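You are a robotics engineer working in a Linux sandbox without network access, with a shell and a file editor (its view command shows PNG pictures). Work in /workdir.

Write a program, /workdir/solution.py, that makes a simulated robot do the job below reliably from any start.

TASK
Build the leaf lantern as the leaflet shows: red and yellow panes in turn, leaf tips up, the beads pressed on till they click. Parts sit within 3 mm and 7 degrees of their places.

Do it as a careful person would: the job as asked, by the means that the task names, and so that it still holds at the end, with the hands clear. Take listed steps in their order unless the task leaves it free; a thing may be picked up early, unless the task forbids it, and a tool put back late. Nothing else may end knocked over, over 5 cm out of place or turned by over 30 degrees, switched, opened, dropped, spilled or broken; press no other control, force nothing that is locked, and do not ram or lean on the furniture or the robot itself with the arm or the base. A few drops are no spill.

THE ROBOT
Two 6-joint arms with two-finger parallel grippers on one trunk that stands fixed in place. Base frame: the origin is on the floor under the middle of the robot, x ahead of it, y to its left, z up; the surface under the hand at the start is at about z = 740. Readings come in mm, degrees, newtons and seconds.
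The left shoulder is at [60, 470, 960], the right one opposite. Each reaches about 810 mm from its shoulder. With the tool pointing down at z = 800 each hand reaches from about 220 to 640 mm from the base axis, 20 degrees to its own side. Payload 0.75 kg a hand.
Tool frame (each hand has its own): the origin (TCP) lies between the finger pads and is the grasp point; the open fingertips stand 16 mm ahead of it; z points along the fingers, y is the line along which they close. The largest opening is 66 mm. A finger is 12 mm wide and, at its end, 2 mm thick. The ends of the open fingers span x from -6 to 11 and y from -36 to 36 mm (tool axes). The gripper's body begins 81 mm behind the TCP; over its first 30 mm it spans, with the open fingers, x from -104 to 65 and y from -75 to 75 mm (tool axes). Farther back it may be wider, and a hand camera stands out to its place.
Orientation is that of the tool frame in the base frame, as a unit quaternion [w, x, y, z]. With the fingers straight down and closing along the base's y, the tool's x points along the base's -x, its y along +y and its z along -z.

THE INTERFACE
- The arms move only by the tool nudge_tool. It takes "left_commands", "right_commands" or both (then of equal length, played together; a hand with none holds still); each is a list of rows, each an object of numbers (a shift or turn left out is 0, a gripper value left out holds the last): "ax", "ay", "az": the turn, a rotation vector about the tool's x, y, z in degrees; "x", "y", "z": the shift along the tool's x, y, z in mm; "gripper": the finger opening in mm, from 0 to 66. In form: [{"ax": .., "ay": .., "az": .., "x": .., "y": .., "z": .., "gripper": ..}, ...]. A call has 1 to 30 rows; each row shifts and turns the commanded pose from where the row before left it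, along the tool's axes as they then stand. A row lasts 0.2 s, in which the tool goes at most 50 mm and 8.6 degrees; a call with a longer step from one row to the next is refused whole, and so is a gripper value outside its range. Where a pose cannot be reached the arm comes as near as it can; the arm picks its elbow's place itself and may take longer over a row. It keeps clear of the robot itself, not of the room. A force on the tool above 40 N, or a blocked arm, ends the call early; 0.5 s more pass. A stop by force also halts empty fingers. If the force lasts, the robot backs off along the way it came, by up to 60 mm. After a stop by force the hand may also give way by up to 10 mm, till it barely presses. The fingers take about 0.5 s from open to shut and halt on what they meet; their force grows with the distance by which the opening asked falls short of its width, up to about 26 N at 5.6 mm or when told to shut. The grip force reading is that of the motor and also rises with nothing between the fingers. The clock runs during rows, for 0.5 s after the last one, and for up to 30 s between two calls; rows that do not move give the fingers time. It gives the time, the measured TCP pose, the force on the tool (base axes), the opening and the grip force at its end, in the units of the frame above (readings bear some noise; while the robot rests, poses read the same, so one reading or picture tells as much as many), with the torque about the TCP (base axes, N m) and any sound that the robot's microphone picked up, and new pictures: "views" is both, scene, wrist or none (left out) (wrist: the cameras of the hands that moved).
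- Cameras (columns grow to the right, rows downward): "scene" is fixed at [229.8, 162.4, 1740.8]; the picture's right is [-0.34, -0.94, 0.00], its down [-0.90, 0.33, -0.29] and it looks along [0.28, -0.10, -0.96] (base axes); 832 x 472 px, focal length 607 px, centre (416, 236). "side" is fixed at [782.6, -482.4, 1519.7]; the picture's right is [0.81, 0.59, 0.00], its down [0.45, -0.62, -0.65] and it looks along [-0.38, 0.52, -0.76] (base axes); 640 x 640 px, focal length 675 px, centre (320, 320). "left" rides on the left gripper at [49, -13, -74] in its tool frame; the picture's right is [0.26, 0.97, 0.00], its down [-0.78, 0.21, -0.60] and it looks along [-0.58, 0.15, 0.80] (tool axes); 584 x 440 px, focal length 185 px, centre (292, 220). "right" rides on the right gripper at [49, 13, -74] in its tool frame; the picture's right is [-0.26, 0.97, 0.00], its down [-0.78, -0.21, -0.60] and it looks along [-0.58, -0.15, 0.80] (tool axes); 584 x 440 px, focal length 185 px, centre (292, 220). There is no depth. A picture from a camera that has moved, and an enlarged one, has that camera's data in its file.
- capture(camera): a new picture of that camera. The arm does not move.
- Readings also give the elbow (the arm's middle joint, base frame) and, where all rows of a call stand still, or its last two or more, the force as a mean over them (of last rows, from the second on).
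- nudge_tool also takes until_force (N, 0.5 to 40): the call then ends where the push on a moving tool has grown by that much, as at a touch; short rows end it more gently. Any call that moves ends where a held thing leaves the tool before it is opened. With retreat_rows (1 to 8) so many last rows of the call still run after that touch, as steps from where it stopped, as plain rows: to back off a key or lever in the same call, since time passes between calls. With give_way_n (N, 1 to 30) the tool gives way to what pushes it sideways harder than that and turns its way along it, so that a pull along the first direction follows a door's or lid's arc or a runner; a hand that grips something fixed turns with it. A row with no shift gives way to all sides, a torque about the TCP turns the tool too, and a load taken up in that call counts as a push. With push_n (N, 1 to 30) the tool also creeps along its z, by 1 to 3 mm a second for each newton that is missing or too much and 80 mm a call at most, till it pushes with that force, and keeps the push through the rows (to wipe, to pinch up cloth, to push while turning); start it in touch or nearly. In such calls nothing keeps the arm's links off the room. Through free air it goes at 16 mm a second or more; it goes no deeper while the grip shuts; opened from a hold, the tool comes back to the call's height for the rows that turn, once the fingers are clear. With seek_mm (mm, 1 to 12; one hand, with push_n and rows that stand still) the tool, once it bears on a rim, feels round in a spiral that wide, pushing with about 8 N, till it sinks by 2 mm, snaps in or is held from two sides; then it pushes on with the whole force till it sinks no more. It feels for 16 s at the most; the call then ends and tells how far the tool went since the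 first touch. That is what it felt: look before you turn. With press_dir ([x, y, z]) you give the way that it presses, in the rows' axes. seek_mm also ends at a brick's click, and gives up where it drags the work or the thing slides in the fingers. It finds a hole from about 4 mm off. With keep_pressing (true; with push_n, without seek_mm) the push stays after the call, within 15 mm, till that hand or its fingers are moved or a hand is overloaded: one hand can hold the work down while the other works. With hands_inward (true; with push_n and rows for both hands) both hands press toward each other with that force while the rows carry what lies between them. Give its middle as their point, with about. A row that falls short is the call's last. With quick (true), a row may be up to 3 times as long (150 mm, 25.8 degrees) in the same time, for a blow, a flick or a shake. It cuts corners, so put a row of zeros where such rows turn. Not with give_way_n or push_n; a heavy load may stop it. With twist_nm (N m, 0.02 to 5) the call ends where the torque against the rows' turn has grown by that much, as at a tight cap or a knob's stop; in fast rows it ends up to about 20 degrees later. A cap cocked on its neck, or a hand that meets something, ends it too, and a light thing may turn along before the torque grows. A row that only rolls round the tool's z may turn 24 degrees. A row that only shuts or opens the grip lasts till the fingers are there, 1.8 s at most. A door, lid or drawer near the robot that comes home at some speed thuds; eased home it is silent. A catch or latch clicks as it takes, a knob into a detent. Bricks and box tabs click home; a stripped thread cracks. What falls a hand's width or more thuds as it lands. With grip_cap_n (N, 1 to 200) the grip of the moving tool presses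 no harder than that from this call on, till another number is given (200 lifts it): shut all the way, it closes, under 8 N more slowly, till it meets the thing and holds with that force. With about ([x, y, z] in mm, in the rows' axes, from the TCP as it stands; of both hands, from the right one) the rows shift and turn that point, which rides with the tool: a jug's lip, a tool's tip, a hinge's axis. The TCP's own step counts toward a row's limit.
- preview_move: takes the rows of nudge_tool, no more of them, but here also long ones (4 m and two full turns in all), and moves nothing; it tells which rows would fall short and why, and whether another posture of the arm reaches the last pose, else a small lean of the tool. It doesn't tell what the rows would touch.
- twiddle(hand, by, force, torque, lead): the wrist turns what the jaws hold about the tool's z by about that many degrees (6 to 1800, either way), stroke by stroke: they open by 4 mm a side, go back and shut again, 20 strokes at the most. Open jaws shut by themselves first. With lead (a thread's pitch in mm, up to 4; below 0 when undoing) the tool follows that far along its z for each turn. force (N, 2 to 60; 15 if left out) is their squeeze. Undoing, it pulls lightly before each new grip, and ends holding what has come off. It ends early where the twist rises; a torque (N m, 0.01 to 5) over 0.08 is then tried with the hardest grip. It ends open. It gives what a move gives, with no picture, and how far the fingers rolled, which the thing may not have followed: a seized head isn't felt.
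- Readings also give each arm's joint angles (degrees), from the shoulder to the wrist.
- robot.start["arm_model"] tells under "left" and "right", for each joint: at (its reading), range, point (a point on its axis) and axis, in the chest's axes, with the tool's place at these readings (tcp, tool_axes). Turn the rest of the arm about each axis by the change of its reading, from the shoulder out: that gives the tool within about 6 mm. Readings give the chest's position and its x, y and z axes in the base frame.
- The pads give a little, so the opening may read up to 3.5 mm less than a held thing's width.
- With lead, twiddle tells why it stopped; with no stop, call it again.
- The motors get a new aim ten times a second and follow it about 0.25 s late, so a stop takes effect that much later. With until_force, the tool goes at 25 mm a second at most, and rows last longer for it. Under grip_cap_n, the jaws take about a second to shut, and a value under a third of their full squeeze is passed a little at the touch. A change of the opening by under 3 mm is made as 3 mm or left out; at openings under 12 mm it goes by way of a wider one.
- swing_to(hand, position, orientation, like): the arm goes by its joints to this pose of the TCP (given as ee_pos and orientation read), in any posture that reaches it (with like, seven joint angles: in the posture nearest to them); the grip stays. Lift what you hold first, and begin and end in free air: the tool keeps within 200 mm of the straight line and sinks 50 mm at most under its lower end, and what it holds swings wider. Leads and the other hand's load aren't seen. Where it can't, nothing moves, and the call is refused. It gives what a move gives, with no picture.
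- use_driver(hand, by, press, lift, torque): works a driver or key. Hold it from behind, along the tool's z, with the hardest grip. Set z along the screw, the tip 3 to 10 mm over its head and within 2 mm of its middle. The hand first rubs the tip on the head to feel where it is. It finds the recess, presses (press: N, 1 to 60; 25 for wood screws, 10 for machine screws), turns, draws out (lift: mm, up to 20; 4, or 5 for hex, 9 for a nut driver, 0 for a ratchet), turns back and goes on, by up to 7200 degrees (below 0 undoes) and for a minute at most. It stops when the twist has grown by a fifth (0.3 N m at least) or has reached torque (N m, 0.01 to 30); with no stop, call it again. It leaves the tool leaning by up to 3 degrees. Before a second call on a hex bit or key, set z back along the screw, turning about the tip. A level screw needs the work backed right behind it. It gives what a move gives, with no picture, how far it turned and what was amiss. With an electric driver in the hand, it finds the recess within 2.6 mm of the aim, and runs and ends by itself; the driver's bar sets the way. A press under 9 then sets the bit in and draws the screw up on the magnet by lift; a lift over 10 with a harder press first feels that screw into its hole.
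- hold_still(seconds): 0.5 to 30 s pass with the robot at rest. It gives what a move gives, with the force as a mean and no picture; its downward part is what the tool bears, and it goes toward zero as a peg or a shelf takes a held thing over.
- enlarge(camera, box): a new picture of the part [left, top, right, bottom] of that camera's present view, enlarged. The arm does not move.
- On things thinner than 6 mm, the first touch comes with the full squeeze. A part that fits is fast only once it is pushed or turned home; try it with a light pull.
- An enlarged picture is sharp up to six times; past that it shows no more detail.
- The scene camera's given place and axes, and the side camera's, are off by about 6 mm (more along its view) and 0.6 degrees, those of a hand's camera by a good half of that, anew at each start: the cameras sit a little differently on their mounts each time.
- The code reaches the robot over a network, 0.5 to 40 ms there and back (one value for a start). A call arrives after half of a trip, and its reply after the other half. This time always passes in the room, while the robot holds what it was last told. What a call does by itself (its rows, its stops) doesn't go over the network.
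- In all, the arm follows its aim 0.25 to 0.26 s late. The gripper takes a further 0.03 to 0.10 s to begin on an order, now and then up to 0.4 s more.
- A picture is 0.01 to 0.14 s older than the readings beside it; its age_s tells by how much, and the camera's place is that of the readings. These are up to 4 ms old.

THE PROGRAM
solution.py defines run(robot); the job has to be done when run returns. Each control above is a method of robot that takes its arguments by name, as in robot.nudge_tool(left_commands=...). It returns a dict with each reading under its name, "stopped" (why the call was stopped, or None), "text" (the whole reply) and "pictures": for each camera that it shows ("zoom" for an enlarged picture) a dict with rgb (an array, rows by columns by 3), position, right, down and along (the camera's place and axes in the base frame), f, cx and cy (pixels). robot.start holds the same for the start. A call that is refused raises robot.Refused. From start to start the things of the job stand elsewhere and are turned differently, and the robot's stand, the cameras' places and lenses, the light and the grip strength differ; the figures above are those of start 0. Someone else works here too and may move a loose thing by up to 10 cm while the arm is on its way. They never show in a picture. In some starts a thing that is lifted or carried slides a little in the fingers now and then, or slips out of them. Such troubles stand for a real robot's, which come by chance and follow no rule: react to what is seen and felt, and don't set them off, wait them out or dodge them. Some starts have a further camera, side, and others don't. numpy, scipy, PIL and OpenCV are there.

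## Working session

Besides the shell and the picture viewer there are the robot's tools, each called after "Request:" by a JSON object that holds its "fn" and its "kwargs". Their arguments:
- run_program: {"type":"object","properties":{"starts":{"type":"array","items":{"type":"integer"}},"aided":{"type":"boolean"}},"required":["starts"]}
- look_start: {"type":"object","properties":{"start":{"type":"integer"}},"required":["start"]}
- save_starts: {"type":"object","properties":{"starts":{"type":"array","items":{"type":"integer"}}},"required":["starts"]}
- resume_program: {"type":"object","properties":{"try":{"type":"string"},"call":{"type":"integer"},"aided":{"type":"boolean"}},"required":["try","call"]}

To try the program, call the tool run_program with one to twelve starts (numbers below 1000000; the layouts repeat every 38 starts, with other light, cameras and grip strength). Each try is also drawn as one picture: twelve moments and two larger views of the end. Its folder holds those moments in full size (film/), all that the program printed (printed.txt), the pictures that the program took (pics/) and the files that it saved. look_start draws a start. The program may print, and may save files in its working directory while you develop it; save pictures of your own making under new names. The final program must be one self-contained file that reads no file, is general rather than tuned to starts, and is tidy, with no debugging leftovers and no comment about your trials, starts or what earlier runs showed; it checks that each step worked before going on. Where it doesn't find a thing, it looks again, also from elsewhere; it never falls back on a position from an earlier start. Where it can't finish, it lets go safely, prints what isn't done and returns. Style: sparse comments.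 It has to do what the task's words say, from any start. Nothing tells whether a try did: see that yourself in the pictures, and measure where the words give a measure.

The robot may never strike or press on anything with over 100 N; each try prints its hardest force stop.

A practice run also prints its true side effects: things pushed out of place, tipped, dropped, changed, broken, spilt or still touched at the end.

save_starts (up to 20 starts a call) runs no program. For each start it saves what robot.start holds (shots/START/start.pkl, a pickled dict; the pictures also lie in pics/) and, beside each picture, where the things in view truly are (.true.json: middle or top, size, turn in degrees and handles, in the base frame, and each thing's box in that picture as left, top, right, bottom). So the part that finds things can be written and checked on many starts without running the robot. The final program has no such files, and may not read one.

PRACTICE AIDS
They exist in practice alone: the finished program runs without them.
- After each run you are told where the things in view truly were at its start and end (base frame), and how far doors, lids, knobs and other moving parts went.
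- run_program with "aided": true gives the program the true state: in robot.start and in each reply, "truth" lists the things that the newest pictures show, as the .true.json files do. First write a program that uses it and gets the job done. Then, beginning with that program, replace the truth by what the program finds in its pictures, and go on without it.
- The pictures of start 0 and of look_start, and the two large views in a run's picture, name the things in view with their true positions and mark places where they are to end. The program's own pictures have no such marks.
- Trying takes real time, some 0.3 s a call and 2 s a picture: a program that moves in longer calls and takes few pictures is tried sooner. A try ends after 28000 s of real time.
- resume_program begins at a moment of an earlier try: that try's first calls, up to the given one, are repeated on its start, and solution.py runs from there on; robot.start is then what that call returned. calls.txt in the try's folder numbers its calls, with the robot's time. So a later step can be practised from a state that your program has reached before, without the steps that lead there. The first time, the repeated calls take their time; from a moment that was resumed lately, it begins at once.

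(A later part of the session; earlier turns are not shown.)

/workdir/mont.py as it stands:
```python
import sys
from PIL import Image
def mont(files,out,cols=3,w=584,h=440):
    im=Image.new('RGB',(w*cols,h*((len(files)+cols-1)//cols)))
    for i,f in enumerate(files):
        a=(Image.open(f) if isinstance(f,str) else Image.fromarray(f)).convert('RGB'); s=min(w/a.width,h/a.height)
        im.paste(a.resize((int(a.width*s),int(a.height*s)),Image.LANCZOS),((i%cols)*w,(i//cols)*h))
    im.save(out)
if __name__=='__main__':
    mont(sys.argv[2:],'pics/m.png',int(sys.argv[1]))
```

```bash
cd /workdir; sed -n 378,392p runs/025_start53/log.txt | cut -c1-250; echo; sed -n 589,645p runs/025_start49/log.txt | cut -c1-260; ls runs/025_start53/show | sed -n 135,175p | grep jpg | tr '\n' ' '
```

```text
pane 2 from [ 450.09 -114.9     0.04] 12.7 [('take', 'r', ((0, -16, 40), 90, 62), 0), ('offer', 'r', ((0, -16, 40), 90, 62), 0), ('take', 'l', ((0, 0, 76), 90, 30), 0), ('fit', 'l', ((0, 0, 76), 90, 30), 0)]
  locate pane [-2.85  1.34  0.25  0.18  3.6   0.56] 0.33 247 True
    #105
  locate pane [-0.59  1.02  0.11 -1.09 -0.09 -0.69] 0.24 309 True
    #106
  TROUBLE the pane is not where it was
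   T  base 482,190/-90/0 | pa@0 r54 z29 t0 | pa@121 r54 z29 t0 | pa@299 r53 z29 t0 | po@150 r62 z16 t0 | po@210 r62 z16 t0 | po@270 r61 z16 t0 | po@31 r62 z16 t0 | po@331 r62 z16 t0 | po@90 r62 z16 t0
checkpoint 456 trouble cpu 85 {'swi': (2, 0.44), 'nud': (270, 1.69), 'cap': (100, 0.66), 'enl': (84, 0.55)}
   cand pane 458.0 -177.0 0.27 [ 458.94 -171.83   -9.  ] 94 0.15 493
   cand pane 458.0 -197.0 0.26 [ 463.19 -193.24   -8.98] -4 0.2 540
   cand pane 484.0 -131.0 0.2 [ 487.5  -131.31    0.01] 94 0.1 457
   cand pane 444.0 -175.0 0.17 [ 441.39 -173.85   -8.99] 95 0.14 522
   cand pane 464.0 -215.0 0.13 [ 466.05 -213.99   -8.97] 4 0.13 611
  search pane ['pane']
   T  base 482,190/-90/0 | pa@0 r54 z29 t0 | pa@121 r54 z29 t0 | pa@299 r53 z29 t0 | po@150 r62 z16 t0 | po@210 r62 z16 t0 | po@270 r61 z16 t0 | po@31 r62 z16 t0 | po@331 r62 z16 t0 | po@90 r62 z16 t0

click right ((0, 0, 15.8), 0, 52)
  lantern [ 0.82  0.56  0.25 -0.01 -0.    1.23] 0.4 216 True
    #161
  over 0.77 [-0.59 -0.17  4.37]
  press 2 [-0.09  0.19  4.01] [-0.84 -1.55  5.4 ] []
  press 5 [ 0.18 -0.78  3.52] [ 0.71  0.84 10.76] []
  press 8 [ -0.34  -6.82 -13.39] [-0.89 -3.67  9.  ] []
    #162
   T  base 482,90/-90/0 | pa@121 r55 z29 t1 | pa@180 r54 z29 t0 | pa@2 r53 z29 t1 | pa@240 r53 z29 t0 | pa@301 r52 z29 t1 | pa@62 r55 z29 t1 | po@150 r62 z16 t1 | po@210 r61 z16 t0 | po@271 r61 z16 t1 | po@32 r62 z16 t2 | po@332 r61 z16 t2 | po@92 r63 z16 t1 |
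  watch [0. 0. 0. 0. 0. 0.] 0.0 0
  check [0. 0. 0. 0. 0. 0.] 0.0 0.0 0
   T  base 482,90/-90/0 | pa@1 r54 z29 t0 | pa@121 r54 z29 t0 | pa@180 r53 z29 t0 | pa@240 r53 z29 t0 | pa@301 r54 z29 t0 | pa@62 r55 z29 t0 | po@150 r62 z16 t0 | po@210 r61 z16 t0 | po@271 r62 z16 t0 | po@31 r63 z16 t0 | po@331 r62 z16 t0 | po@91 r62 z16 t0 |
  watch [-0.35 -0.45 -0.29  0.    0.   -0.04] 0.68 9
  check [-0.6   0.12  1.14  0.42 -0.96  0.06] 0.65 0.68 78
   T  base 482,90/-90/0 | pa@1 r54 z29 t0 | pa@121 r54 z29 t0 | pa@180 r53 z29 t0 | pa@240 r53 z29 t0 | pa@301 r54 z29 t0 | pa@62 r55 z29 t0 | po@150 r62 z16 t0 | po@210 r61 z16 t0 | po@271 r62 z16 t0 | po@31 r63 z16 t0 | po@331 r62 z16 t0 | po@91 r62 z16 t0 |
    #163
click right ((0, 0, 15.8), 0, 62)
  lantern [-1.3  -0.22 -0.02 -0.   -0.02  0.63] 0.52 248 True
    #164
  over 1.0 [-0.47  0.34  5.5 ]
  press 2 [-0.44  1.12  4.23] [-0.01  0.26  3.09] []
  press 5 [-0.69  1.17  3.31] [ 2.15  1.43 12.2 ] []
  press 8 [-1.56  1.15  3.51] [-1.22 -0.41 12.88] []
  press 11 [-3.9   1.43  2.55] [-3.5  -1.54 15.99] []
  press 15 [-3.96  2.43  1.16] [-2.91 -1.27 18.35] []
  press 20 [-2.92  2.08  1.24] [-6.55 -3.07 23.64] []
  !! None heard: snap
  press 25 [-2.58  1.96  0.97] [-6.16 -3.2  27.43] ['heard: snap']
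    #165
   T  base 482,90/-89/0 | pa@1 r55 z29 t1 | pa@120 r53 z29 t0 | pa@181 r53 z29 t0 | pa@242 r53 z29 t1 | pa@301 r54 z29 t1 | pa@60 r54 z29 t0 | po@150 r61 z16 t1 | po@212 r61 z16 t1 | po@272 r62 z16 t1 | po@31 r63 z16 t0 | po@332 r64 z16 t1 | po@90 r62 z16 t0 |
checkpoint 697 bead 5 cpu 108 {'swi': (2, 0.41), 'nud': (397, 2.28), 'cap': (157, 0.65), 'enl': (141, 0.58)}
bead 4 from [282.13 -93.67  -0.  ] 1.4 [('take', 'l', ((0, 0, 7.9), 0, 15), 0), ('fit', 'l', ((0, 0, 7.9), 0, 15), 0)]
  examine [282.29 -93.59   7.9 ] 0 0.68 0.49
    #166
bead 4 from [282.29 -93.59   0.  ] 1.4 [('take', 'l', ((0, 0, 7.9), 0, 15), 0), ('fit', 'l', ((0, 0, 7.9), 0, 15), 0)]
  locate bead [ 0.48 -0.6   0.02 -0.32 -0.28 -0.22] 0.61 208 None
    #167
  locate bead [-0.    0.01 -0.02  0.06 -0.3   0.53] 0.58 192 None
    #168
  grip left 14.4 0.79 [-0.41  0.29  0.18  0.58 -0.17 -0.07]
  hold bead [-0.73 -0.07 -0.33  0.08 -0.12 -0.05] 0.63 0.64 74 2
    #169
bead 4 from [283.91 -94.44  13.92] 0.8 [('fit', 'l', ((0, 0, 7.9), 0, 15), 1)]
  lantern [ 0.39  0.27  0.02 -0.    0.   -0.01] 0.12 171 True
    #170
  TROUBLE the base is not where it was
   T  base 482,90/-89/0 | pa@1 r61 z29 t0 | pa@120 r54 z29 t0 | pa@180 r53 z29 t0 | pa@241 r54 z29 t0 | pa@284 r29 z29 t90 | pa@61 r54 z29 t0 | po@150 r62 z16 t0 | po@211 r62 z16 t0 | po@271 r62 z16 t0 | po@31 r63 z16 t0 | po@90 r62 z16 t0
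checkpoint 723 trouble cpu 115 {'swi': (2, 0.41), 'nud': (411, 2.42), 'cap': (163, 0.65), 'enl': (147, 0.58)}
  !! None heard: pop
   cand base 356.0 -27.0 0.51 [345.16 -39.52  -0.  ] 55 0.13 149
   cand base 622.0 -43.0 0.49 [637.04 -37.48  -9.  ] 32 0.24 193
   cand base 322.0 3.0 0.42 [343.98 -17.08   0.  ] 18 0.09 217
   cand base 622.0 247.0 0.39 [619.18 243.36  -9.  ] 3 0.17 135
   cand base 622.0 201.0 0.35 [613.68 183.2   -9.  ] 0 0.17 104
   cand base 388.0 -59.0 0.34 [367.68 -61.45   0.  ] 39 0.12 166
   cand base 582.0 -65.0 0.33 [617.86 -46.07   0.  ] 33 0.24 174
  search base ['base']
068_lantern_base.jpg 069_hold_post.jpg 070_check_post.jpg 071_locate_pane.jpg 072_locate_pane.jpg 073_hold_pane.jpg 074_lantern_base.jpg 075_hold_pane.jpg 076_lantern_base.jpg 077_hold_pane.jpg 078_lantern_base.jpg 079_hold_pane.jpg 080_check_pane.jpg 081_locate_pane.jpg 082_locate_pane.jpg 083_hold_pane.jpg 084_lantern_base.jpg 085_hold_pane.jpg 086_lantern_base.jpg 087_hold_pane.jpg 088_lantern_base.jpg 
```

View /workdir/runs/025_start49/film.png

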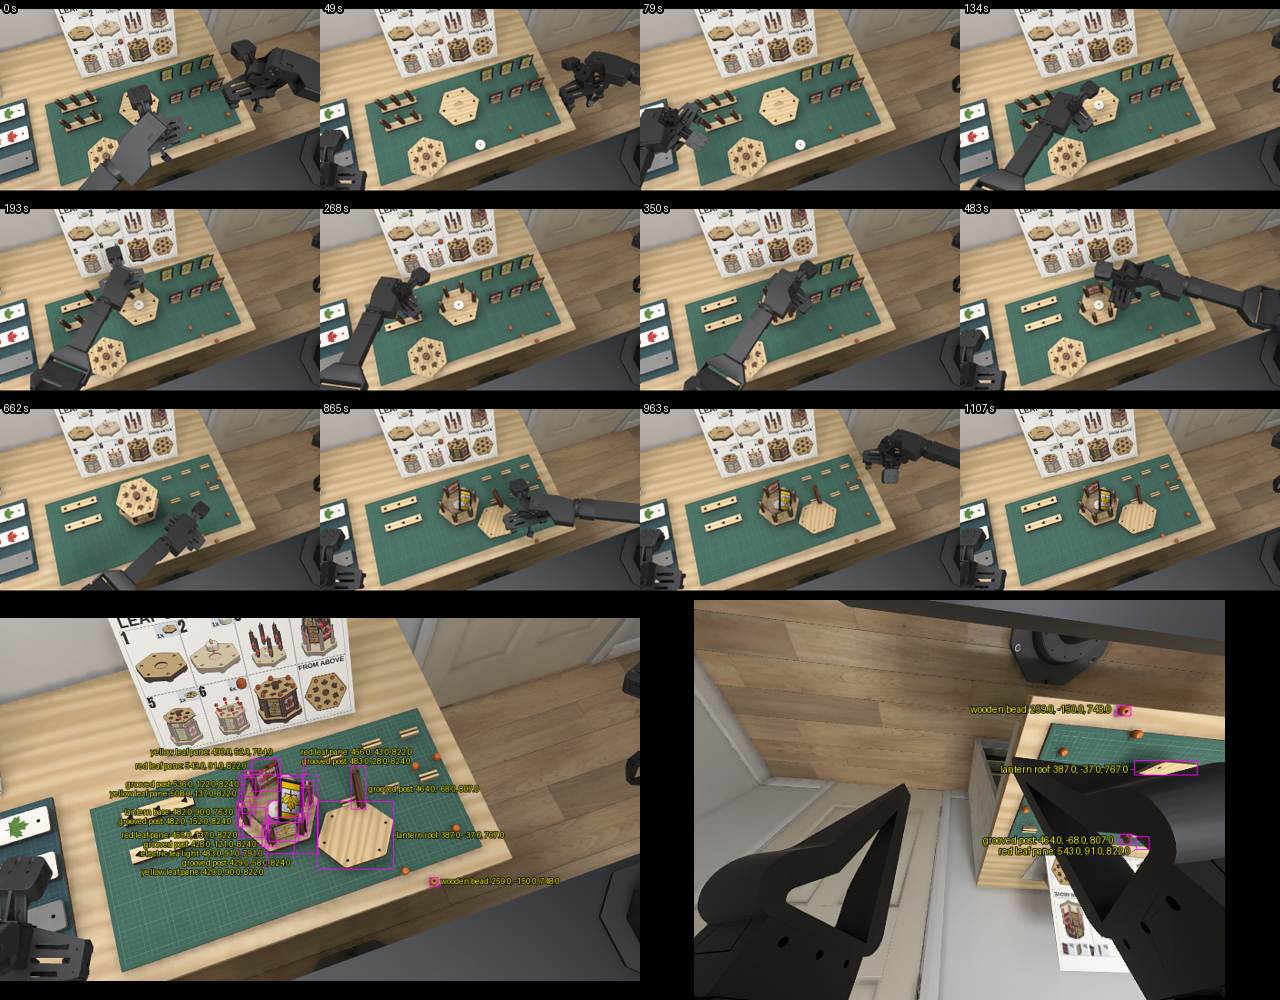

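```bash
cd /workdir; python3 mont.py 3 runs/025_start49/show/15[6-9]*.jpg runs/025_start49/show/16[0-6]*.jpg runs/025_start49/show/170*.jpg; ls runs/025_start49/show/1[56]*.jpg | tr '\n' ' '; sed -n 690,712p runs/025_start49/calls.txt | cut -c1-220
```

```text
runs/025_start49/show/150_hold_bead.jpg runs/025_start49/show/151_lantern_base.jpg runs/025_start49/show/152_hold_bead.jpg runs/025_start49/show/153_lantern_base.jpg runs/025_start49/show/154_hold_bead.jpg runs/025_start49/show/155_lantern_base.jpg runs/025_start49/show/156_pressed_bead.jpg runs/025_start49/show/157_check_bead.jpg runs/025_start49/show/158_lantern_base.jpg runs/025_start49/show/159_pressed_bead.jpg runs/025_start49/show/160_check_bead.jpg runs/025_start49/show/161_lantern_base.jpg runs/025_start49/show/162_pressed_bead.jpg runs/025_start49/show/163_check_bead.jpg runs/025_start49/show/164_lantern_base.jpg runs/025_start49/show/165_pressed_bead.jpg runs/025_start49/show/166_examine_bead.jpg runs/025_start49/show/167_locate_bead.jpg runs/025_start49/show/168_locate_bead.jpg runs/025_start49/show/169_hold_bead.jpg 690 781.8 s nudge_tool
691 783.3 s nudge_tool
692 784.9 s nudge_tool
693 786.4 s nudge_tool
694 787.9 s nudge_tool
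695 787.9 s capture
696 788.0 s enlarge
697 790.2 s nudge_tool
698 794.8 s nudge_tool
699 799.5 s nudge_tool
700 799.5 s capture
701 799.6 s enlarge
702 805.4 s nudge_tool
703 805.4 s capture
704 805.4 s enlarge
705 811.3 s nudge_tool
706 816.9 s nudge_tool
707 817.0 s capture
708 817.1 s enlarge
709 818.5 s nudge_tool
710 818.5 s capture
711 818.6 s enlarge
712 820.0 s nudge_tool
```

View /workdir/pics/m.png

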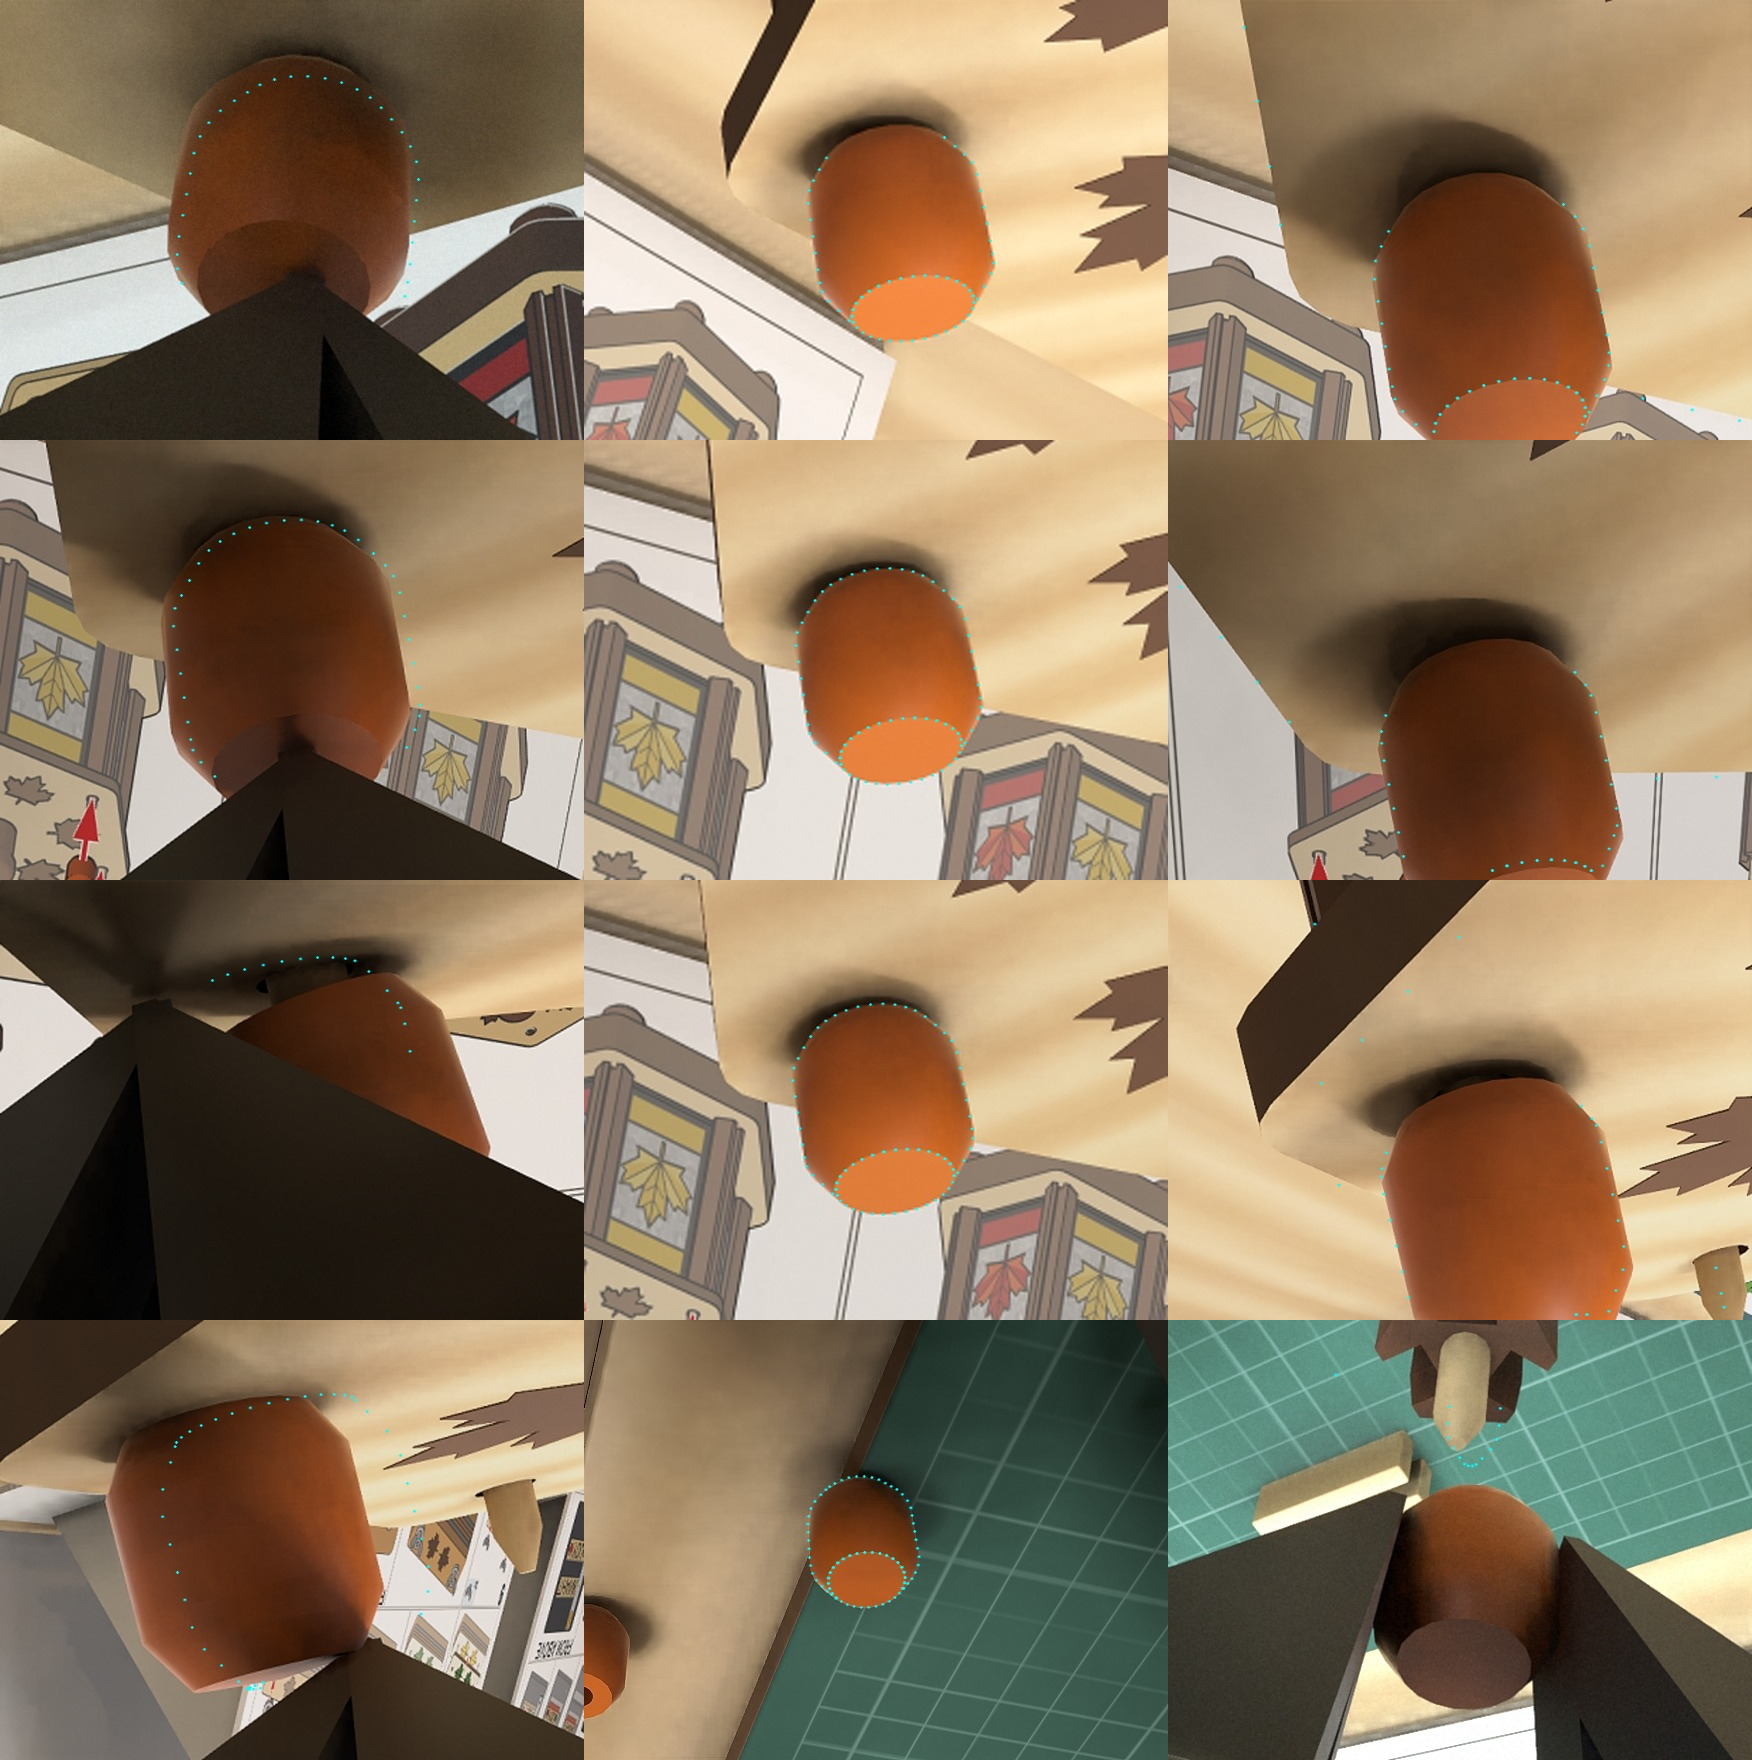

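```bash
cd /workdir; for s in 46 48; do echo "=== $s"; grep -E '^(click) |TROUBLE|Stopped|press|over|home' runs/025_start$s/log.txt | sed -n '/click/,$p' | grep -v hover | sed 's/((0, 0, 15.8), //' | cut -c1-100 ; done
```

```text
=== 46
click right 0, 42)
  over 0.66 [0.35 0.4  4.05]
  press 2 [-0.37 -0.19  3.62] [-3.38 -3.15  4.16] []
  press 5 [-1.59 -1.68  2.68] [-3.49 -3.54  9.65] []
  press 8 [-0.76 -1.2   2.27] [-2.52 -3.12 13.46] []
  press 11 [-0.99 -1.43  2.16] [-2.6  -2.57 16.4 ] []
  press 15 [-1.01 -1.66  1.91] [-5.66 -5.31 19.  ] []
  press 20 [-1.65 -2.43  1.61] [-5.29 -5.42 22.87] []
  press 25 [-2.06 -2.72  1.48] [-6.77 -6.7  27.57] []
click left 0, 42)
  over 0.55 [0.32 0.31 4.18]
  press 2 [-0.64  0.83  3.98] [-5.06  4.14  3.04] []
  press 5 [-0.4   0.76  3.67] [-2.41  2.17  9.56] []
  press 8 [-0.25  1.47  3.05] [-2.56  2.66 12.7 ] []
  press 11 [-0.35  1.79  2.51] [ 2.47 -1.48 17.48] ['heard: snap']
  home [ 0.7  -0.39  2.03 -0.23 -0.08 -0.08] [7.3 5.4 0.1] 2
click right 0, 30)
  over 0.64 [ 0.17 -0.27  3.03]
  press 2 [ 0.22 -0.32  2.63] [6.29 4.64 8.64] []
  press 5 [-2.04 -1.61  1.45] [-3.77 -3.09  7.8 ] []
  press 8 [-1.8  -1.62  1.24] [-5.46 -5.12 10.83] []
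  press 11 [-1.02 -1.48  1.24] [-2.62 -2.72 15.19] []
  press 15 [-1.27 -1.25  1.06] [-4.19 -3.64 18.34] []
  press 20 [-1.62 -1.83  0.81] [-5.91 -5.71 20.18] []
  press 25 [-1.65 -1.88  0.61] [-6.97 -6.57 25.38] []
click right 0, 42)
  over 0.9 [-0.18  0.7   4.81]
  press 2 [-0.38 -0.33  2.94] [1.34 1.44 5.62] []
  press 5 [-0.81 -0.72  1.93] [ 0.96  1.64 11.79] []
  press 8 [-1.38 -1.72  1.79] [-1.17 -0.72 13.04] []
  press 11 [-1.28 -1.89  1.54] [-0.71  0.59 15.48] []
  press 15 [-1.29 -2.36  1.4 ] [-2.52 -2.63 18.66] []
  press 20 [-1.87 -2.89  1.25] [-3.48 -3.18 22.54] []
  press 25 [-1.45 -3.53  1.08] [-5.35 -4.75 26.04] []
click left 0, 52)
  over 1.0 [0.13 0.33 2.5 ]
  press 2 [-1.89 -0.21  2.36] [-5.48  4.78  2.58] ['heard: snap']
  home [-0.32 -0.14  2.22 -0.08  0.44 -0.02] [ 3.5  3.6 -1.2] 4
click right 0, 42)
  over 1.04 [-0.1  -0.83  3.76]
  press 2 [ 0.5  -1.03  3.27] [-0.3  -0.8   4.84] []
  press 5 [-0.75 -1.44  2.55] [ 2.02  1.64 10.6 ] []
  press 8 [-0.41 -1.9   1.89] [-3.69 -4.61 12.75] []
  press 11 [-0.73 -2.12  1.75] [-3.21 -4.65 15.26] []
  press 15 [-1.19 -2.34  1.63] [-0.71 -1.91 19.85] []
  press 20 [-2.14 -2.54  1.48] [-4.03 -5.93 22.57] []
  press 25 [-2.59 -3.    1.31] [-4.24 -6.25 27.32] []
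click left 0, 30)
  over 0.66 [-0.34  0.41  3.06]
  press 2 [ 0.69 -0.19  2.26] [ 3.32 -2.65  7.59] []
  press 5 [0.06 0.24 1.31] [ 1.29 -0.78 12.86] []
  press 8 [-0.7   0.87  1.57] [-0.4   0.02 14.77] []
  press 11 [-2.42  2.16  1.43] [-0.12  0.16 16.79] []
  press 15 [-1.73  1.74  1.41] [-3.08  2.26 19.11] []
  press 20 [-1.76  2.39  1.09] [-1.8   2.15 24.41] []
  press 25 [-2.42  2.83  1.11] [-4.56  4.33 26.54] []
click left 0, 42)
  over 1.04 [0.82 0.14 4.78]
  press 2 [1.84 2.02 3.36] [ 0.46 -0.46  2.2 ] []
  press 5 [1.29 2.33 2.8 ] [-0.71  1.58  9.2 ] []
  press 8 [0.84 2.91 2.  ] [-2.47  3.26 12.67] []
  press 11 [-0.    3.45  2.  ] [-1.33  2.79 15.81] []
  press 15 [0.05 2.74 2.19] [-2.58  3.84 18.81] []
  press 20 [-0.26  3.35  2.07] [ 0.41  1.97 22.95] []
  press 25 [0.17 2.97 1.88] [-2.26  5.13 27.86] ['heard: snap']
  home [-0.18  0.21  1.29  0.07 -0.02  0.23] [-0.2  1.5  0.1] 4
click right 0, 30)
  over 0.55 [-0.43 -0.09  3.89]
  press 2 [0.74 0.07 2.57] [-0.63 -0.98  3.95] []
  press 5 [ 0.3  -0.97  1.18] [ 2.38  2.55 12.67] []
  press 8 [-0.28 -2.11  0.77] [-1.71 -2.51 14.67] []
  press 11 [-2.53 -2.49  0.84] [-2.65 -4.01 14.94] []
  press 15 [-2.32 -2.81  0.63] [-2.68 -3.95 18.24] []
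  press 20 [-1.95 -2.51  0.47] [-3.72 -4.78 22.42] []
  press 25 [-1.79 -2.53  0.26] [-4.56 -6.31 26.28] []
click right 0, 42)
  over 1.02 [0.64 0.23 5.53]
  press 2 [0.62 0.24 2.98] [1.85 3.53 6.52] []
  press 5 [ 0.82 -0.22  1.91] [ 0.6   2.39 12.59] []
  press 8 [ 0.03 -0.66  1.59] [ 0.45  2.09 15.44] []
  press 11 [-0.42 -1.73  1.57] [-1.58 -0.47 17.73] []
  press 15 [-1.16 -3.02  1.65] [-2.   -1.47 18.69] []
  press 20 [-1.3  -3.01  1.47] [-3.11 -4.15 21.92] []
  press 25 [-1.75 -2.66  1.24] [-3.31 -4.09 26.03] []
click left 0, 30)
  over 0.89 [ 0.49 -0.52  3.63]
  press 2 [ 0.04 -0.8   2.09] [ 1.52 -1.91  8.42] []
  press 5 [-0.47  0.63  1.68] [-0.41  0.68  9.66] []
  press 8 [-1.84  2.02  1.6 ] [-1.38  1.61 12.74] []
  press 11 [-1.19  1.83  1.44] [-2.16  2.6  15.5 ] []
  press 15 [-1.7   1.72  1.35] [-2.33  3.21 19.01] []
  press 20 [-1.4   1.99  1.28] [-2.89  4.01 23.23] []
  press 25 [-1.84  2.21  1.04] [-3.37  4.26 27.73] ['heard: snap']
  home [-0.54 -0.3   2.18  0.03 -0.08 -0.17] [5.4 4.4 0.4] 4
click right 0, 15)
  over 1.11 [ 0.1  -0.22  2.34]
  press 2 [ 0.37 -0.13  1.24] [5.39 4.69 9.29] []
  press 5 [-0.92 -1.34  0.46] [-1.17 -1.02  8.61] []
  press 8 [-0.87 -1.91  0.09] [-4.95 -4.16 11.89] []
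  press 11 [-0.55 -2.15  0.  ] [-3.21 -3.2  15.14] []
  press 15 [-0.18 -1.69 -0.21] [-5.63 -5.38 17.88] []
  press 20 [-0.41 -1.66 -0.73] [-5.96 -5.09 21.24] []
  press 25 [ 0.36 -0.58 -1.04] [ 0.   -0.81 27.59] ['heard: snap']
  home [-0.25 -1.33  1.82 -0.16  0.13  0.13] [ 0.2 -1.3 -3.1] 4
click right 0, 15)
  over 0.42 [ 0.33 -0.01  3.63]
  press 2 [ 1.06 -0.15  1.99] [3.82 4.29 9.08] []
  press 5 [ 0.06 -1.4   0.81] [ 4.    4.15 13.57] []
  press 8 [-1.23 -2.66  0.95] [-2.61 -3.18 12.5 ] []
  press 11 [-1.09 -2.23  0.78] [-3.74 -4.02 14.63] []
  press 15 [-0.68 -1.82  0.72] [-3.74 -4.3  17.48] []
  press 20 [-0.63 -1.4   0.45] [-3.61 -4.69 21.89] []
  press 25 [-0.45 -1.51 -0.14] [-4.03 -5.09 25.23] ['heard: snap']
=== 48
click left 0, 15)
  over 0.26 [0.15 0.15 3.91]
  press 2 [0.49 0.07 1.07] [ 2.74 -2.31  6.64] []
  press 5 [-0.99  0.63  0.17] [ 0.83 -0.55 12.89] []
  press 8 [-1.88  1.32  0.08] [-0.58  0.66 13.43] []
  press 11 [-1.74  1.05  0.05] [-4.07  3.69 14.78] []
  press 15 [-1.09  1.31 -0.29] [-4.53  3.75 17.3 ] []
  press 20 [-1.01  1.63 -0.5 ] [-3.69  2.87 22.  ] []
  press 25 [-0.99  1.68 -0.66] [-2.82  2.4  25.82] ['heard: snap']
  home [ 0.13  0.09  0.98 -0.07 -0.06 -0.08] [ 6.3 -5.6  0.5] 0
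click left 0, 15)
  over 1.05 [-0.37  0.53  2.42]
  press 2 [-1.74  0.35  1.54] [-2.02  1.98  0.96] []
  press 5 [-1.62  0.74  1.04] [-1.54  1.01  8.12] []
  press 8 [-1.38  0.53 -0.12] [-5.23  4.21 11.12] []
  press 11 [-1.28  0.63 -0.21] [-2.13  1.53 15.08] []
  press 15 [-0.6  -0.09 -0.35] [-4.87  3.72 17.75] []
  press 20 [-1.16  0.21 -0.49] [-5.97  4.51 21.74] []
  press 25 [-0.84  0.19 -0.57] [-7.25  5.67 25.23] []
click left 0, 30)
  over 0.61 [0.31 0.29 3.08]
  press 2 [0.59 0.13 2.12] [ 1.31 -1.28  4.83] []
  press 5 [-0.44  0.71  1.31] [-1.49  1.49  8.96] []
  press 8 [-0.97  1.16  1.12] [ 0.37  0.64 13.12] []
  press 11 [-2.02  1.66  1.14] [-1.51  1.33 14.89] []
  press 15 [-3.2   2.57  1.23] [-1.57  2.25 18.98] []
  press 20 [-1.87  2.36  0.91] [-2.17  2.81 22.93] []
  press 25 [-2.44  2.41  0.82] [-0.73  1.31 28.42] []
click right 0, 52)
  over 0.9 [0.38 0.61 5.31]
  press 2 [ 1.83 -0.23  3.58] [4.99 6.07 8.28] []
  press 5 [ 0.7  -1.44  3.29] [ 1.51  1.34 12.43] []
  press 8 [-1.14 -1.77  2.7 ] [-2.96 -4.17 14.43] []
  press 11 [-0.66 -2.05  2.51] [-5.34 -6.57 16.18] []
  press 15 [-1.31 -2.64  2.32] [-4.79 -6.22 19.92] []
  press 20 [-1.81 -3.47  2.14] [-6.18 -7.84 23.82] []
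  press 25 [-2.   -2.71  1.77] [-7.22 -9.54 28.42] []
click left 0, 15)
  over 0.98 [-0.5  -0.18  5.46]
  press 2 [-1.2   0.18  0.66] [ 1.45 -1.06  1.86] ['heard: snap']
  home [-0.02  0.02  1.09  0.11  0.17  0.01] [-2.5  2.3  1.4] 2
click left 0, 15)
  over 0.97 [-0.47 -0.16  2.54]
  press 2 [-0.91  0.16  1.74] [ 0.22 -0.35  2.12] []
  press 5 [-0.93  0.67  1.17] [-1.83  1.75  8.55] []
  press 8 [-1.57  1.35  0.33] [-3.94  3.9  12.7 ] []
  press 11 [-0.9   1.08  0.04] [-4.13  4.41 15.06] []
  press 15 [-0.6   1.2  -0.16] [-1.57  1.5  20.68] []
  press 20 [-0.73  1.18 -0.21] [-4.8   4.63 22.07] []
  press 25 [-1.47  1.52 -0.16] [-4.21  4.44 25.08] []
click right 0, 42)
  over 0.87 [-0.47  0.51  4.57]
  press 2 [-1.41  0.69  3.23] [-1.46 -1.46  4.47] []
  press 5 [-2.29  0.21  2.22] [-2.21 -2.63  9.82] []
  press 8 [-0.96 -0.52  1.99] [-4.25 -4.67 13.91] []
  press 11 [-1.72 -0.93  1.8 ] [-2.29 -2.12 19.04] []
  press 15 [-1.54 -1.69  1.68] [-4.43 -4.83 19.8 ] []
  press 20 [-2.56 -2.69  1.18] [-4.18 -4.47 24.86] []
  press 25 [-2.63 -3.97  1.08] [-5.16 -4.85 28.96] []
click left 0, 30)
  over 0.96 [ 0.09 -0.76  3.48]
  press 2 [-0.43  0.72  1.99] [0.24 0.19 5.35] []
  press 5 [-2.01  2.04  0.81] [-0.92  1.33 10.61] []
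  press 8 [-1.71  1.86  0.7 ] [-2.8   3.17 13.2 ] []
  press 11 [-1.47  1.86  0.57] [-2.19  2.68 14.98] []
  press 15 [-1.48  1.7   0.46] [-2.47  2.68 19.42] []
  press 20 [-1.92  2.14  0.46] [-2.69  3.45 22.56] []
  press 25 [-2.66  2.71  0.25] [-2.07  2.27 28.13] []
click right 0, 52)
  over 0.68 [ 0.24 -0.48  4.1 ]
  press 2 [-1.09  0.08  4.01] [-3.54 -6.78  3.15] []
  press 5 [-0.54  0.29  3.53] [-2.   -2.86  9.48] []
  press 8 [-0.2   0.2   2.87] [-2.06 -2.   12.68] []
  press 11 [-0.7  -0.26  2.48] [-3.82 -4.76 15.41] []
  press 15 [-0.56 -1.07  1.53] [-2.42 -1.73 19.22] []
  press 20 [-0.99 -1.04  1.45] [-4.95 -5.46 23.14] []
  press 25 [-0.1  -1.12  1.4 ] [-6.7  -8.05 26.59] ['heard: snap']
  home [-0.1  -0.03  0.48 -0.16  0.08  0.13] [-1.6  1.2  0.7] 2
click left 0, 0)
  over 0.81 [ 0.45 -0.46  4.97]
  press 2 [ 1.52 -0.46  1.29] [ 1.39 -1.1   1.62] []
  press 5 [ 1.39 -0.01  0.55] [ 0.63 -0.08 10.81] []
  press 8 [ 0.62 -0.15 -0.55] [ 3.38 -2.22 16.13] ['heard: snap']
  home [ 1.78 -1.21  1.68 -0.14 -0.18  0.06] [ 4.  -2.5 -1.1] 2
click left 0, 0)
  over 0.83 [ 0.02 -0.53  5.25]
  press 2 [ 0.58 -1.22  1.28] [ 1.08 -0.72  3.1 ] []
  press 5 [ 0.85 -1.68  0.27] [ 2.69 -2.43 13.52] []
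  press 8 [-0.05 -0.55 -0.41] [ 2.68 -1.86 15.41] ['heard: snap']
  home [-0.33 -0.54  0.92  0.22  0.21 -0.16] [-2.6 -7.8  0.5] 2
click left 0, 0)
  over 1.0 [ 0.76 -0.23  5.38]
  press 2 [ 0.61 -0.22  1.61] [-0.98  0.93  0.73] []
  press 5 [ 1.1  -0.67  0.72] [-0.07  0.4   9.87] []
  press 8 [ 0.77  0.15 -0.31] [ 1.49 -1.58 13.99] ['heard: snap']
```

```bash
cd /workdir; grep -hE '^bead .*\[\(.fit|press|snap' runs/024_start8[35]/log.txt runs/023_start4[25]/log.txt | sed 's/from.*fit//' | cut -c1-110 | head -130
```

```text
bead 5 ', 'l', ((0, 0, 7.9), 0, 15), 1)]
  press 1 [ 1.22 -0.55  0.82] [ 5.25 -4.91  5.97] []
  press 3 [0.25 0.18 0.6 ] [ 4.34 -4.15 10.21] []
  press 5 [-1.17  1.44  0.63] [-4.74  4.65  7.24] []
  press 8 [-1.31  1.48  0.14] [ 2.47 -1.9  12.94] []
  press 11 [-1.66  2.18 -1.91] [-4.13  4.2  12.54] []
  !! None heard: snap
  press 15 [-0.97  0.98 -2.6 ] [-4.81  3.8  16.15] ['heard: snap']
bead 4 ', 'l', ((0, 0, 7.9), 0, 15), 1)]
  press 1 [ 1.1  -0.52  3.13] [ 3.03 -3.3   1.22] []
  press 3 [-0.26  1.19  0.96] [-1.45  1.42  7.54] []
  press 5 [-0.85  0.99  0.56] [ 0.39 -0.44 11.55] []
  press 8 [-1.09  0.99  0.06] [-0.87  1.13 12.09] []
  press 11 [-1.93  2.22 -1.08] [-0.43  0.2  13.49] []
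  press 15 [-1.91  2.23 -2.74] [-3.43  3.85 15.31] []
  !! None heard: snap
  press 20 [-1.63  1.37 -3.23] [-2.1   2.58 20.16] ['heard: snap']
bead 0 ', 'l', ((0, 0, 7.9), 0, 15), 1)]
  press 1 [ 0.4  -0.07  1.03] [ 0.92 -0.62  1.28] []
  press 3 [ 0.42 -0.5   0.51] [ 3.77 -1.75 10.15] []
  press 5 [-0.92  1.05 -0.99] [ 5.43 -3.7  14.13] []
  press 8 [-2.77  2.34 -1.13] [-3.86  2.89 10.29] []
  press 11 [-1.64  1.24 -2.5 ] [-2.29  2.28 13.77] []
  !! None heard: snap
  press 15 [-1.59  2.06 -3.98] [-2.92  2.34 15.58] ['heard: snap']
bead 3 ', 'r', ((0, 0, 7.9), 0, 30), 1)]
  press 1 [-0.99  1.45  0.78] [3.68 4.41 6.03] []
  press 3 [-0.93  0.36  0.96] [ 3.85  5.67 11.17] []
  press 5 [-1.58 -0.86  0.26] [ 0.38  1.3  12.95] []
  press 8 [-1.92 -3.01 -0.11] [-2.59 -3.07 13.6 ] []
  !! None heard: snap
  press 11 [-2.18 -3.92 -1.51] [-0.62 -0.65 16.02] ['heard: snap']
bead 2 ', 'r', ((0, 0, 7.9), 0, 60), 1)]
  press 1 [0.63 0.63 0.87] [2.07 6.8  6.35] []
  press 3 [-0.01 -0.74  1.15] [ 2.62  5.57 11.62] []
  press 5 [ 0.06 -2.08  0.9 ] [ 0.24  0.76 13.11] []
  !! None heard: snap
  press 8 [ 0.22 -1.31  0.3 ] [-1.49 -4.99 14.86] ['heard: snap']
bead 1 ', 'l', ((0, 0, 7.9), 0, -45), 1)]
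  press 1 [-0.35 -1.08  2.36] [ 3.47 -0.12  5.93] []
  press 3 [-0.15 -1.15  2.24] [0.56 0.35 6.85] []
  press 5 [ 0.13 -1.06  1.83] [ 0.59 -0.19 11.46] []
  !! None heard: snap
  press 8 [ 0.25 -0.69 -0.29] [ 0.18 -0.12 13.14] ['heard: snap']
bead 5 ', 'l', ((0, 0, 7.9), 0, 15), 1)]
  press 1 [ 0.44 -0.55  0.72] [ 3.63 -4.77  5.8 ] []
  press 3 [-0.42  0.1   0.52] [ 5.83 -6.72 10.78] []
  press 5 [-1.06  0.64  0.36] [ 5.47 -6.84 14.19] []
  press 8 [-2.12  2.13  0.49] [-0.04 -0.28 11.74] []
  !! None heard: snap
  press 11 [-1.85  1.99 -0.48] [-4.16  4.3  13.21] ['heard: snap']
bead 4 ', 'r', ((0, 0, 7.9), 0, 15), 1)]
  press 1 [ 0.62 -0.44  0.78] [1.81 1.39 3.3 ] []
  press 3 [ 0.6  -0.4   0.61] [1.89 2.18 9.79] []
  !! None heard: snap
  press 5 [-0.68 -1.88 -0.24] [ 2.24  2.51 10.82] ['heard: snap']
bead 0 ', 'l', ((0, 0, 7.9), 0, 30), 1)]
  press 1 [0.41 0.25 0.51] [ 1.46 -1.18  2.83] []
  press 3 [0.22 0.43 0.22] [ 2.43 -2.43  8.94] []
  press 5 [-0.36  0.69  0.11] [ 3.8  -3.52 12.99] []
  !! None heard: snap
  press 8 [-2.12  1.55 -0.87] [ 3.83 -3.46 15.32] ['heard: snap']
bead 3 ', 'r', ((0, 0, 7.9), 0, 0), 1)]
  press 1 [0.27 1.1  1.33] [4.67 6.25 7.34] []
  press 3 [0.02 0.82 1.05] [ 3.1   4.61 10.94] []
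  press 5 [-1.08 -1.05  1.15] [-2.5  -3.95  8.7 ] []
  !! None heard: snap
  press 8 [-0.36 -0.49  0.16] [ 4.19  5.36 16.58] ['heard: snap']
bead 2 ', 'r', ((0, 0, 7.9), 0, 15), 1)]
  press 1 [-0.14  0.4   0.69] [4.56 7.34 7.43] []
  press 3 [-0.35 -0.11  0.49] [ 4.71  6.47 11.41] []
  press 5 [-0.63 -0.94  0.1 ] [ 3.44  5.26 13.87] []
  !! None heard: snap
  press 8 [-1.39 -2.2  -0.76] [ 1.03  0.94 13.22] ['heard: snap']
bead 1 ', 'r', ((0, 0, 7.9), 0, 30), 1)]
  press 1 [0.43 0.21 0.48] [5.   7.42 6.89] []
  press 3 [ 0.55 -0.32  0.34] [ 4.04  5.62 10.99] []
  !! None heard: snap
  press 5 [-0.69 -1.85 -0.44] [ 1.18  1.73 10.52] ['heard: snap']
```

```bash
cd /workdir; ls runs/025_start49/pics | grep png | wc -l;  ls runs/025_start49/pics | grep png | sed -n '290,315p' | tr '\n' ' '; sed -n 712,724p runs/025_start49/calls.txt; ls runs/025_start49/film; cat t20.py
```

```text
373
713_zoom.png 715_right.png 716_zoom.png 722_right.png 723_zoom.png 725_right.png 726_zoom.png 728_right.png 729_zoom.png 731_right.png 732_zoom.png 742_right.png 743_zoom.png 747_right.png 748_zoom.png 750_right.png 751_zoom.png 754_left.png 755_zoom.png 757_left.png 758_zoom.png 765_left.png 766_zoom.png 770_left.png 771_zoom.png 775_right.png 712 820.0 s nudge_tool
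713 820.9 s nudge_tool
714 821.9 s nudge_tool
715 823.0 s nudge_tool
716 824.3 s nudge_tool
717 824.4 s capture
718 824.5 s enlarge
719 825.6 s nudge_tool
720 829.0 s nudge_tool
721 829.9 s nudge_tool
722 829.9 s capture
723 830.0 s enlarge
724 831.1 s nudge_tool
00_0s.png
01_49s.png
02_79s.png
03_134s.png
04_193s.png
05_268s.png
06_350s.png
07_483s.png
08_662s.png
09_865s.png
10_963s.png
11_1107s.png
from lib import *
M=pickle.load(open('runs/024_start46/moves.pkl','rb'))
for m in M:
    side,free,n,pause,q0,c0,anchor,way,run,cmd,q1,load,J,call=m
    if 209<=call<=216: print(call,side[0],n,'q0',np.degrees(q0),'want',np.degrees(anchor-q0),'miss',np.degrees(q1-anchor),'lead',np.degrees(cmd-anchor))
```

```bash
cd /workdir; ls runs/025_start49/pics | grep png | sed -n '270,296p' | tr '\n' ' '; cat > t20.py <<'E'
from lib import *
M=pickle.load(open('runs/%s/moves.pkl'%sys.argv[1],'rb'))
for m in M:
    side,free,n,pause,q0,c0,anchor,way,run,cmd,q1,load,J,call=m
    if int(sys.argv[2])<=call<=int(sys.argv[3]): print(call,side[0],n,'q0',np.degrees(q0).round(),'want',np.degrees(anchor-q0).round(1),'miss',np.degrees(q1-anchor),'mm',J[:3]@(q1-anchor))
E
python3 t20.py 025_start49 684 721
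```

```text
657_zoom.png 665_left.png 666_zoom.png 671_left.png 672_zoom.png 682_left.png 683_zoom.png 685_left.png 686_zoom.png 688_left.png 689_zoom.png 693_right.png 694_zoom.png 696_right.png 697_zoom.png 706_right.png 707_zoom.png 709_right.png 710_zoom.png 712_right.png 713_zoom.png 715_right.png 716_zoom.png 722_right.png 723_zoom.png 725_right.png 726_zoom.png 684 r 13 q0 [51. 41. 52. -6. 70. 11.] want [-12.   12.    0.8  66.8 -29.8 -89. ] miss [ 0.1  -0.05  0.21  0.05 -0.2  -0.35] mm [-0.72  0.42 -0.78]
687 r 4 q0 [ 40.  53.  53.  60.  40. -79.] want [-0.1  1.4 -0.   2.   0.  -2.3] miss [ 0.07 -0.01 -0.01 -0.33 -0.07  0.16] mm [-0.38  0.26 -0.43]
697 r 5 q0 [ 39.  55.  51.  61.  42. -79.] want [ 0.1 -2.4  1.3 -0.7 -1.4  0.6] miss [ 0.12  0.01  0.59 -0.13 -0.11 -0.24] mm [-2.14 -0.32 -4.63]
698 r 1 q0 [ 39.  53.  53.  60.  41. -79.] want [ 0.  -0.4 -0.3 -0.8  0.3  1.1] miss [ 0.    0.05  0.38  0.42 -0.18 -0.45] mm [-0.45 -0.34 -2.6 ]
699 r 20 q0 [ 39.  52.  53.  60.  41. -78.] want [ 17.9 -29.2  60.  -62.7   5.3  74.2] miss [ 0.15 -0.25 -0.06 -0.16  0.15  0.1 ] mm [-0.21  0.83  1.86]
702 r 23 q0 [ 57.  23. 113.  -3.  46.  -4.] want [  6.6  12.5 -22.9   0.2  10.4 126.6] miss [-0.04  0.02 -0.07  0.17  0.37 -0.2 ] mm [-0.54 -0.72  0.12]
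705 r 20 q0 [ 64.  36.  90.  -3.  57. 122.] want [ -57.6  -57.5   30.5   -0.3   26.9 -137.4] miss [-0.13 -0.12 -0.26 -0.13  0.39 -0.01] mm [-0.3  -1.04  1.86]
706 l 24 q0 [  8. -23. 121.   3.  82. -12.] want [ 59.   73.6 -62.6  -0.5 -25.5  12.5] miss [-0.08  0.18 -0.26 -0.15  0.18  0.07] mm [ 1.28  0.28 -0.53]
709 l 4 q0 [67. 51. 58.  2. 56.  0.] want [ 0.1  3.5 -2.1  0.1 -1.8 -0.2] miss [ 0.01  0.28 -0.54 -0.08  0.69  0.01] mm [-0.07  0.39 -0.5 ]
712 l 4 q0 [67. 54. 56.  2. 55. -0.] want [ 0.2  3.  -2.2 -0.5 -1.1  1. ] miss [ 0.19  0.02 -0.23 -0.17  0.25  0.03] mm [-1.36 -0.88  0.86]
713 l 1 q0 [67. 57. 54.  2. 54.  1.] want [ 0.   0.   0.2 -0.5 -0.2  0.5] miss [ 0.06  0.03 -0.13 -0.06 -0.12  0.13] mm [-0.09 -1.1   0.55]
714 l 1 q0 [67. 57. 54.  1. 54.  1.] want [ 0.   0.   0.  -0.2  0.3  0.1] miss [ 0.02 -0.01  0.04  0.05  0.04 -0.07] mm [-0.5   0.17 -0.23]
716 l 3 q0 [67. 57. 54.  1. 54.  2.] want [ 0.  -1.4 -0.2  0.   1.6 -0. ] miss [ 0.    0.29 -0.28 -0.18  0.2   0.05] mm [ 0.42  0.33 -1.7 ]
719 l 1 q0 [67. 56. 54.  1. 55.  1.] want [ 0.  -0.6 -0.1  0.   0.7  0. ] miss [ 0.03  0.2  -0.3   0.06  0.03  0.03] mm [-0.16 -0.91 -0.47]
720 l 13 q0 [67. 56. 53.  1. 56.  2.] want [-21.9  -8.6  -9.    0.9  18.3   1.4] miss [-0.16 -0.63  1.4   0.29 -0.8  -0.22] mm [-0.79  1.78 -1.16]
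721 l 1 q0 [45. 46. 46.  2. 74.  3.] want [ 0.2  0.7 -0.4 -0.3 -0.3  0.2] miss [-0.12 -0.03  0.19  0.13 -0.41 -0.04] mm [ 1.15  0.08 -0.42]
```

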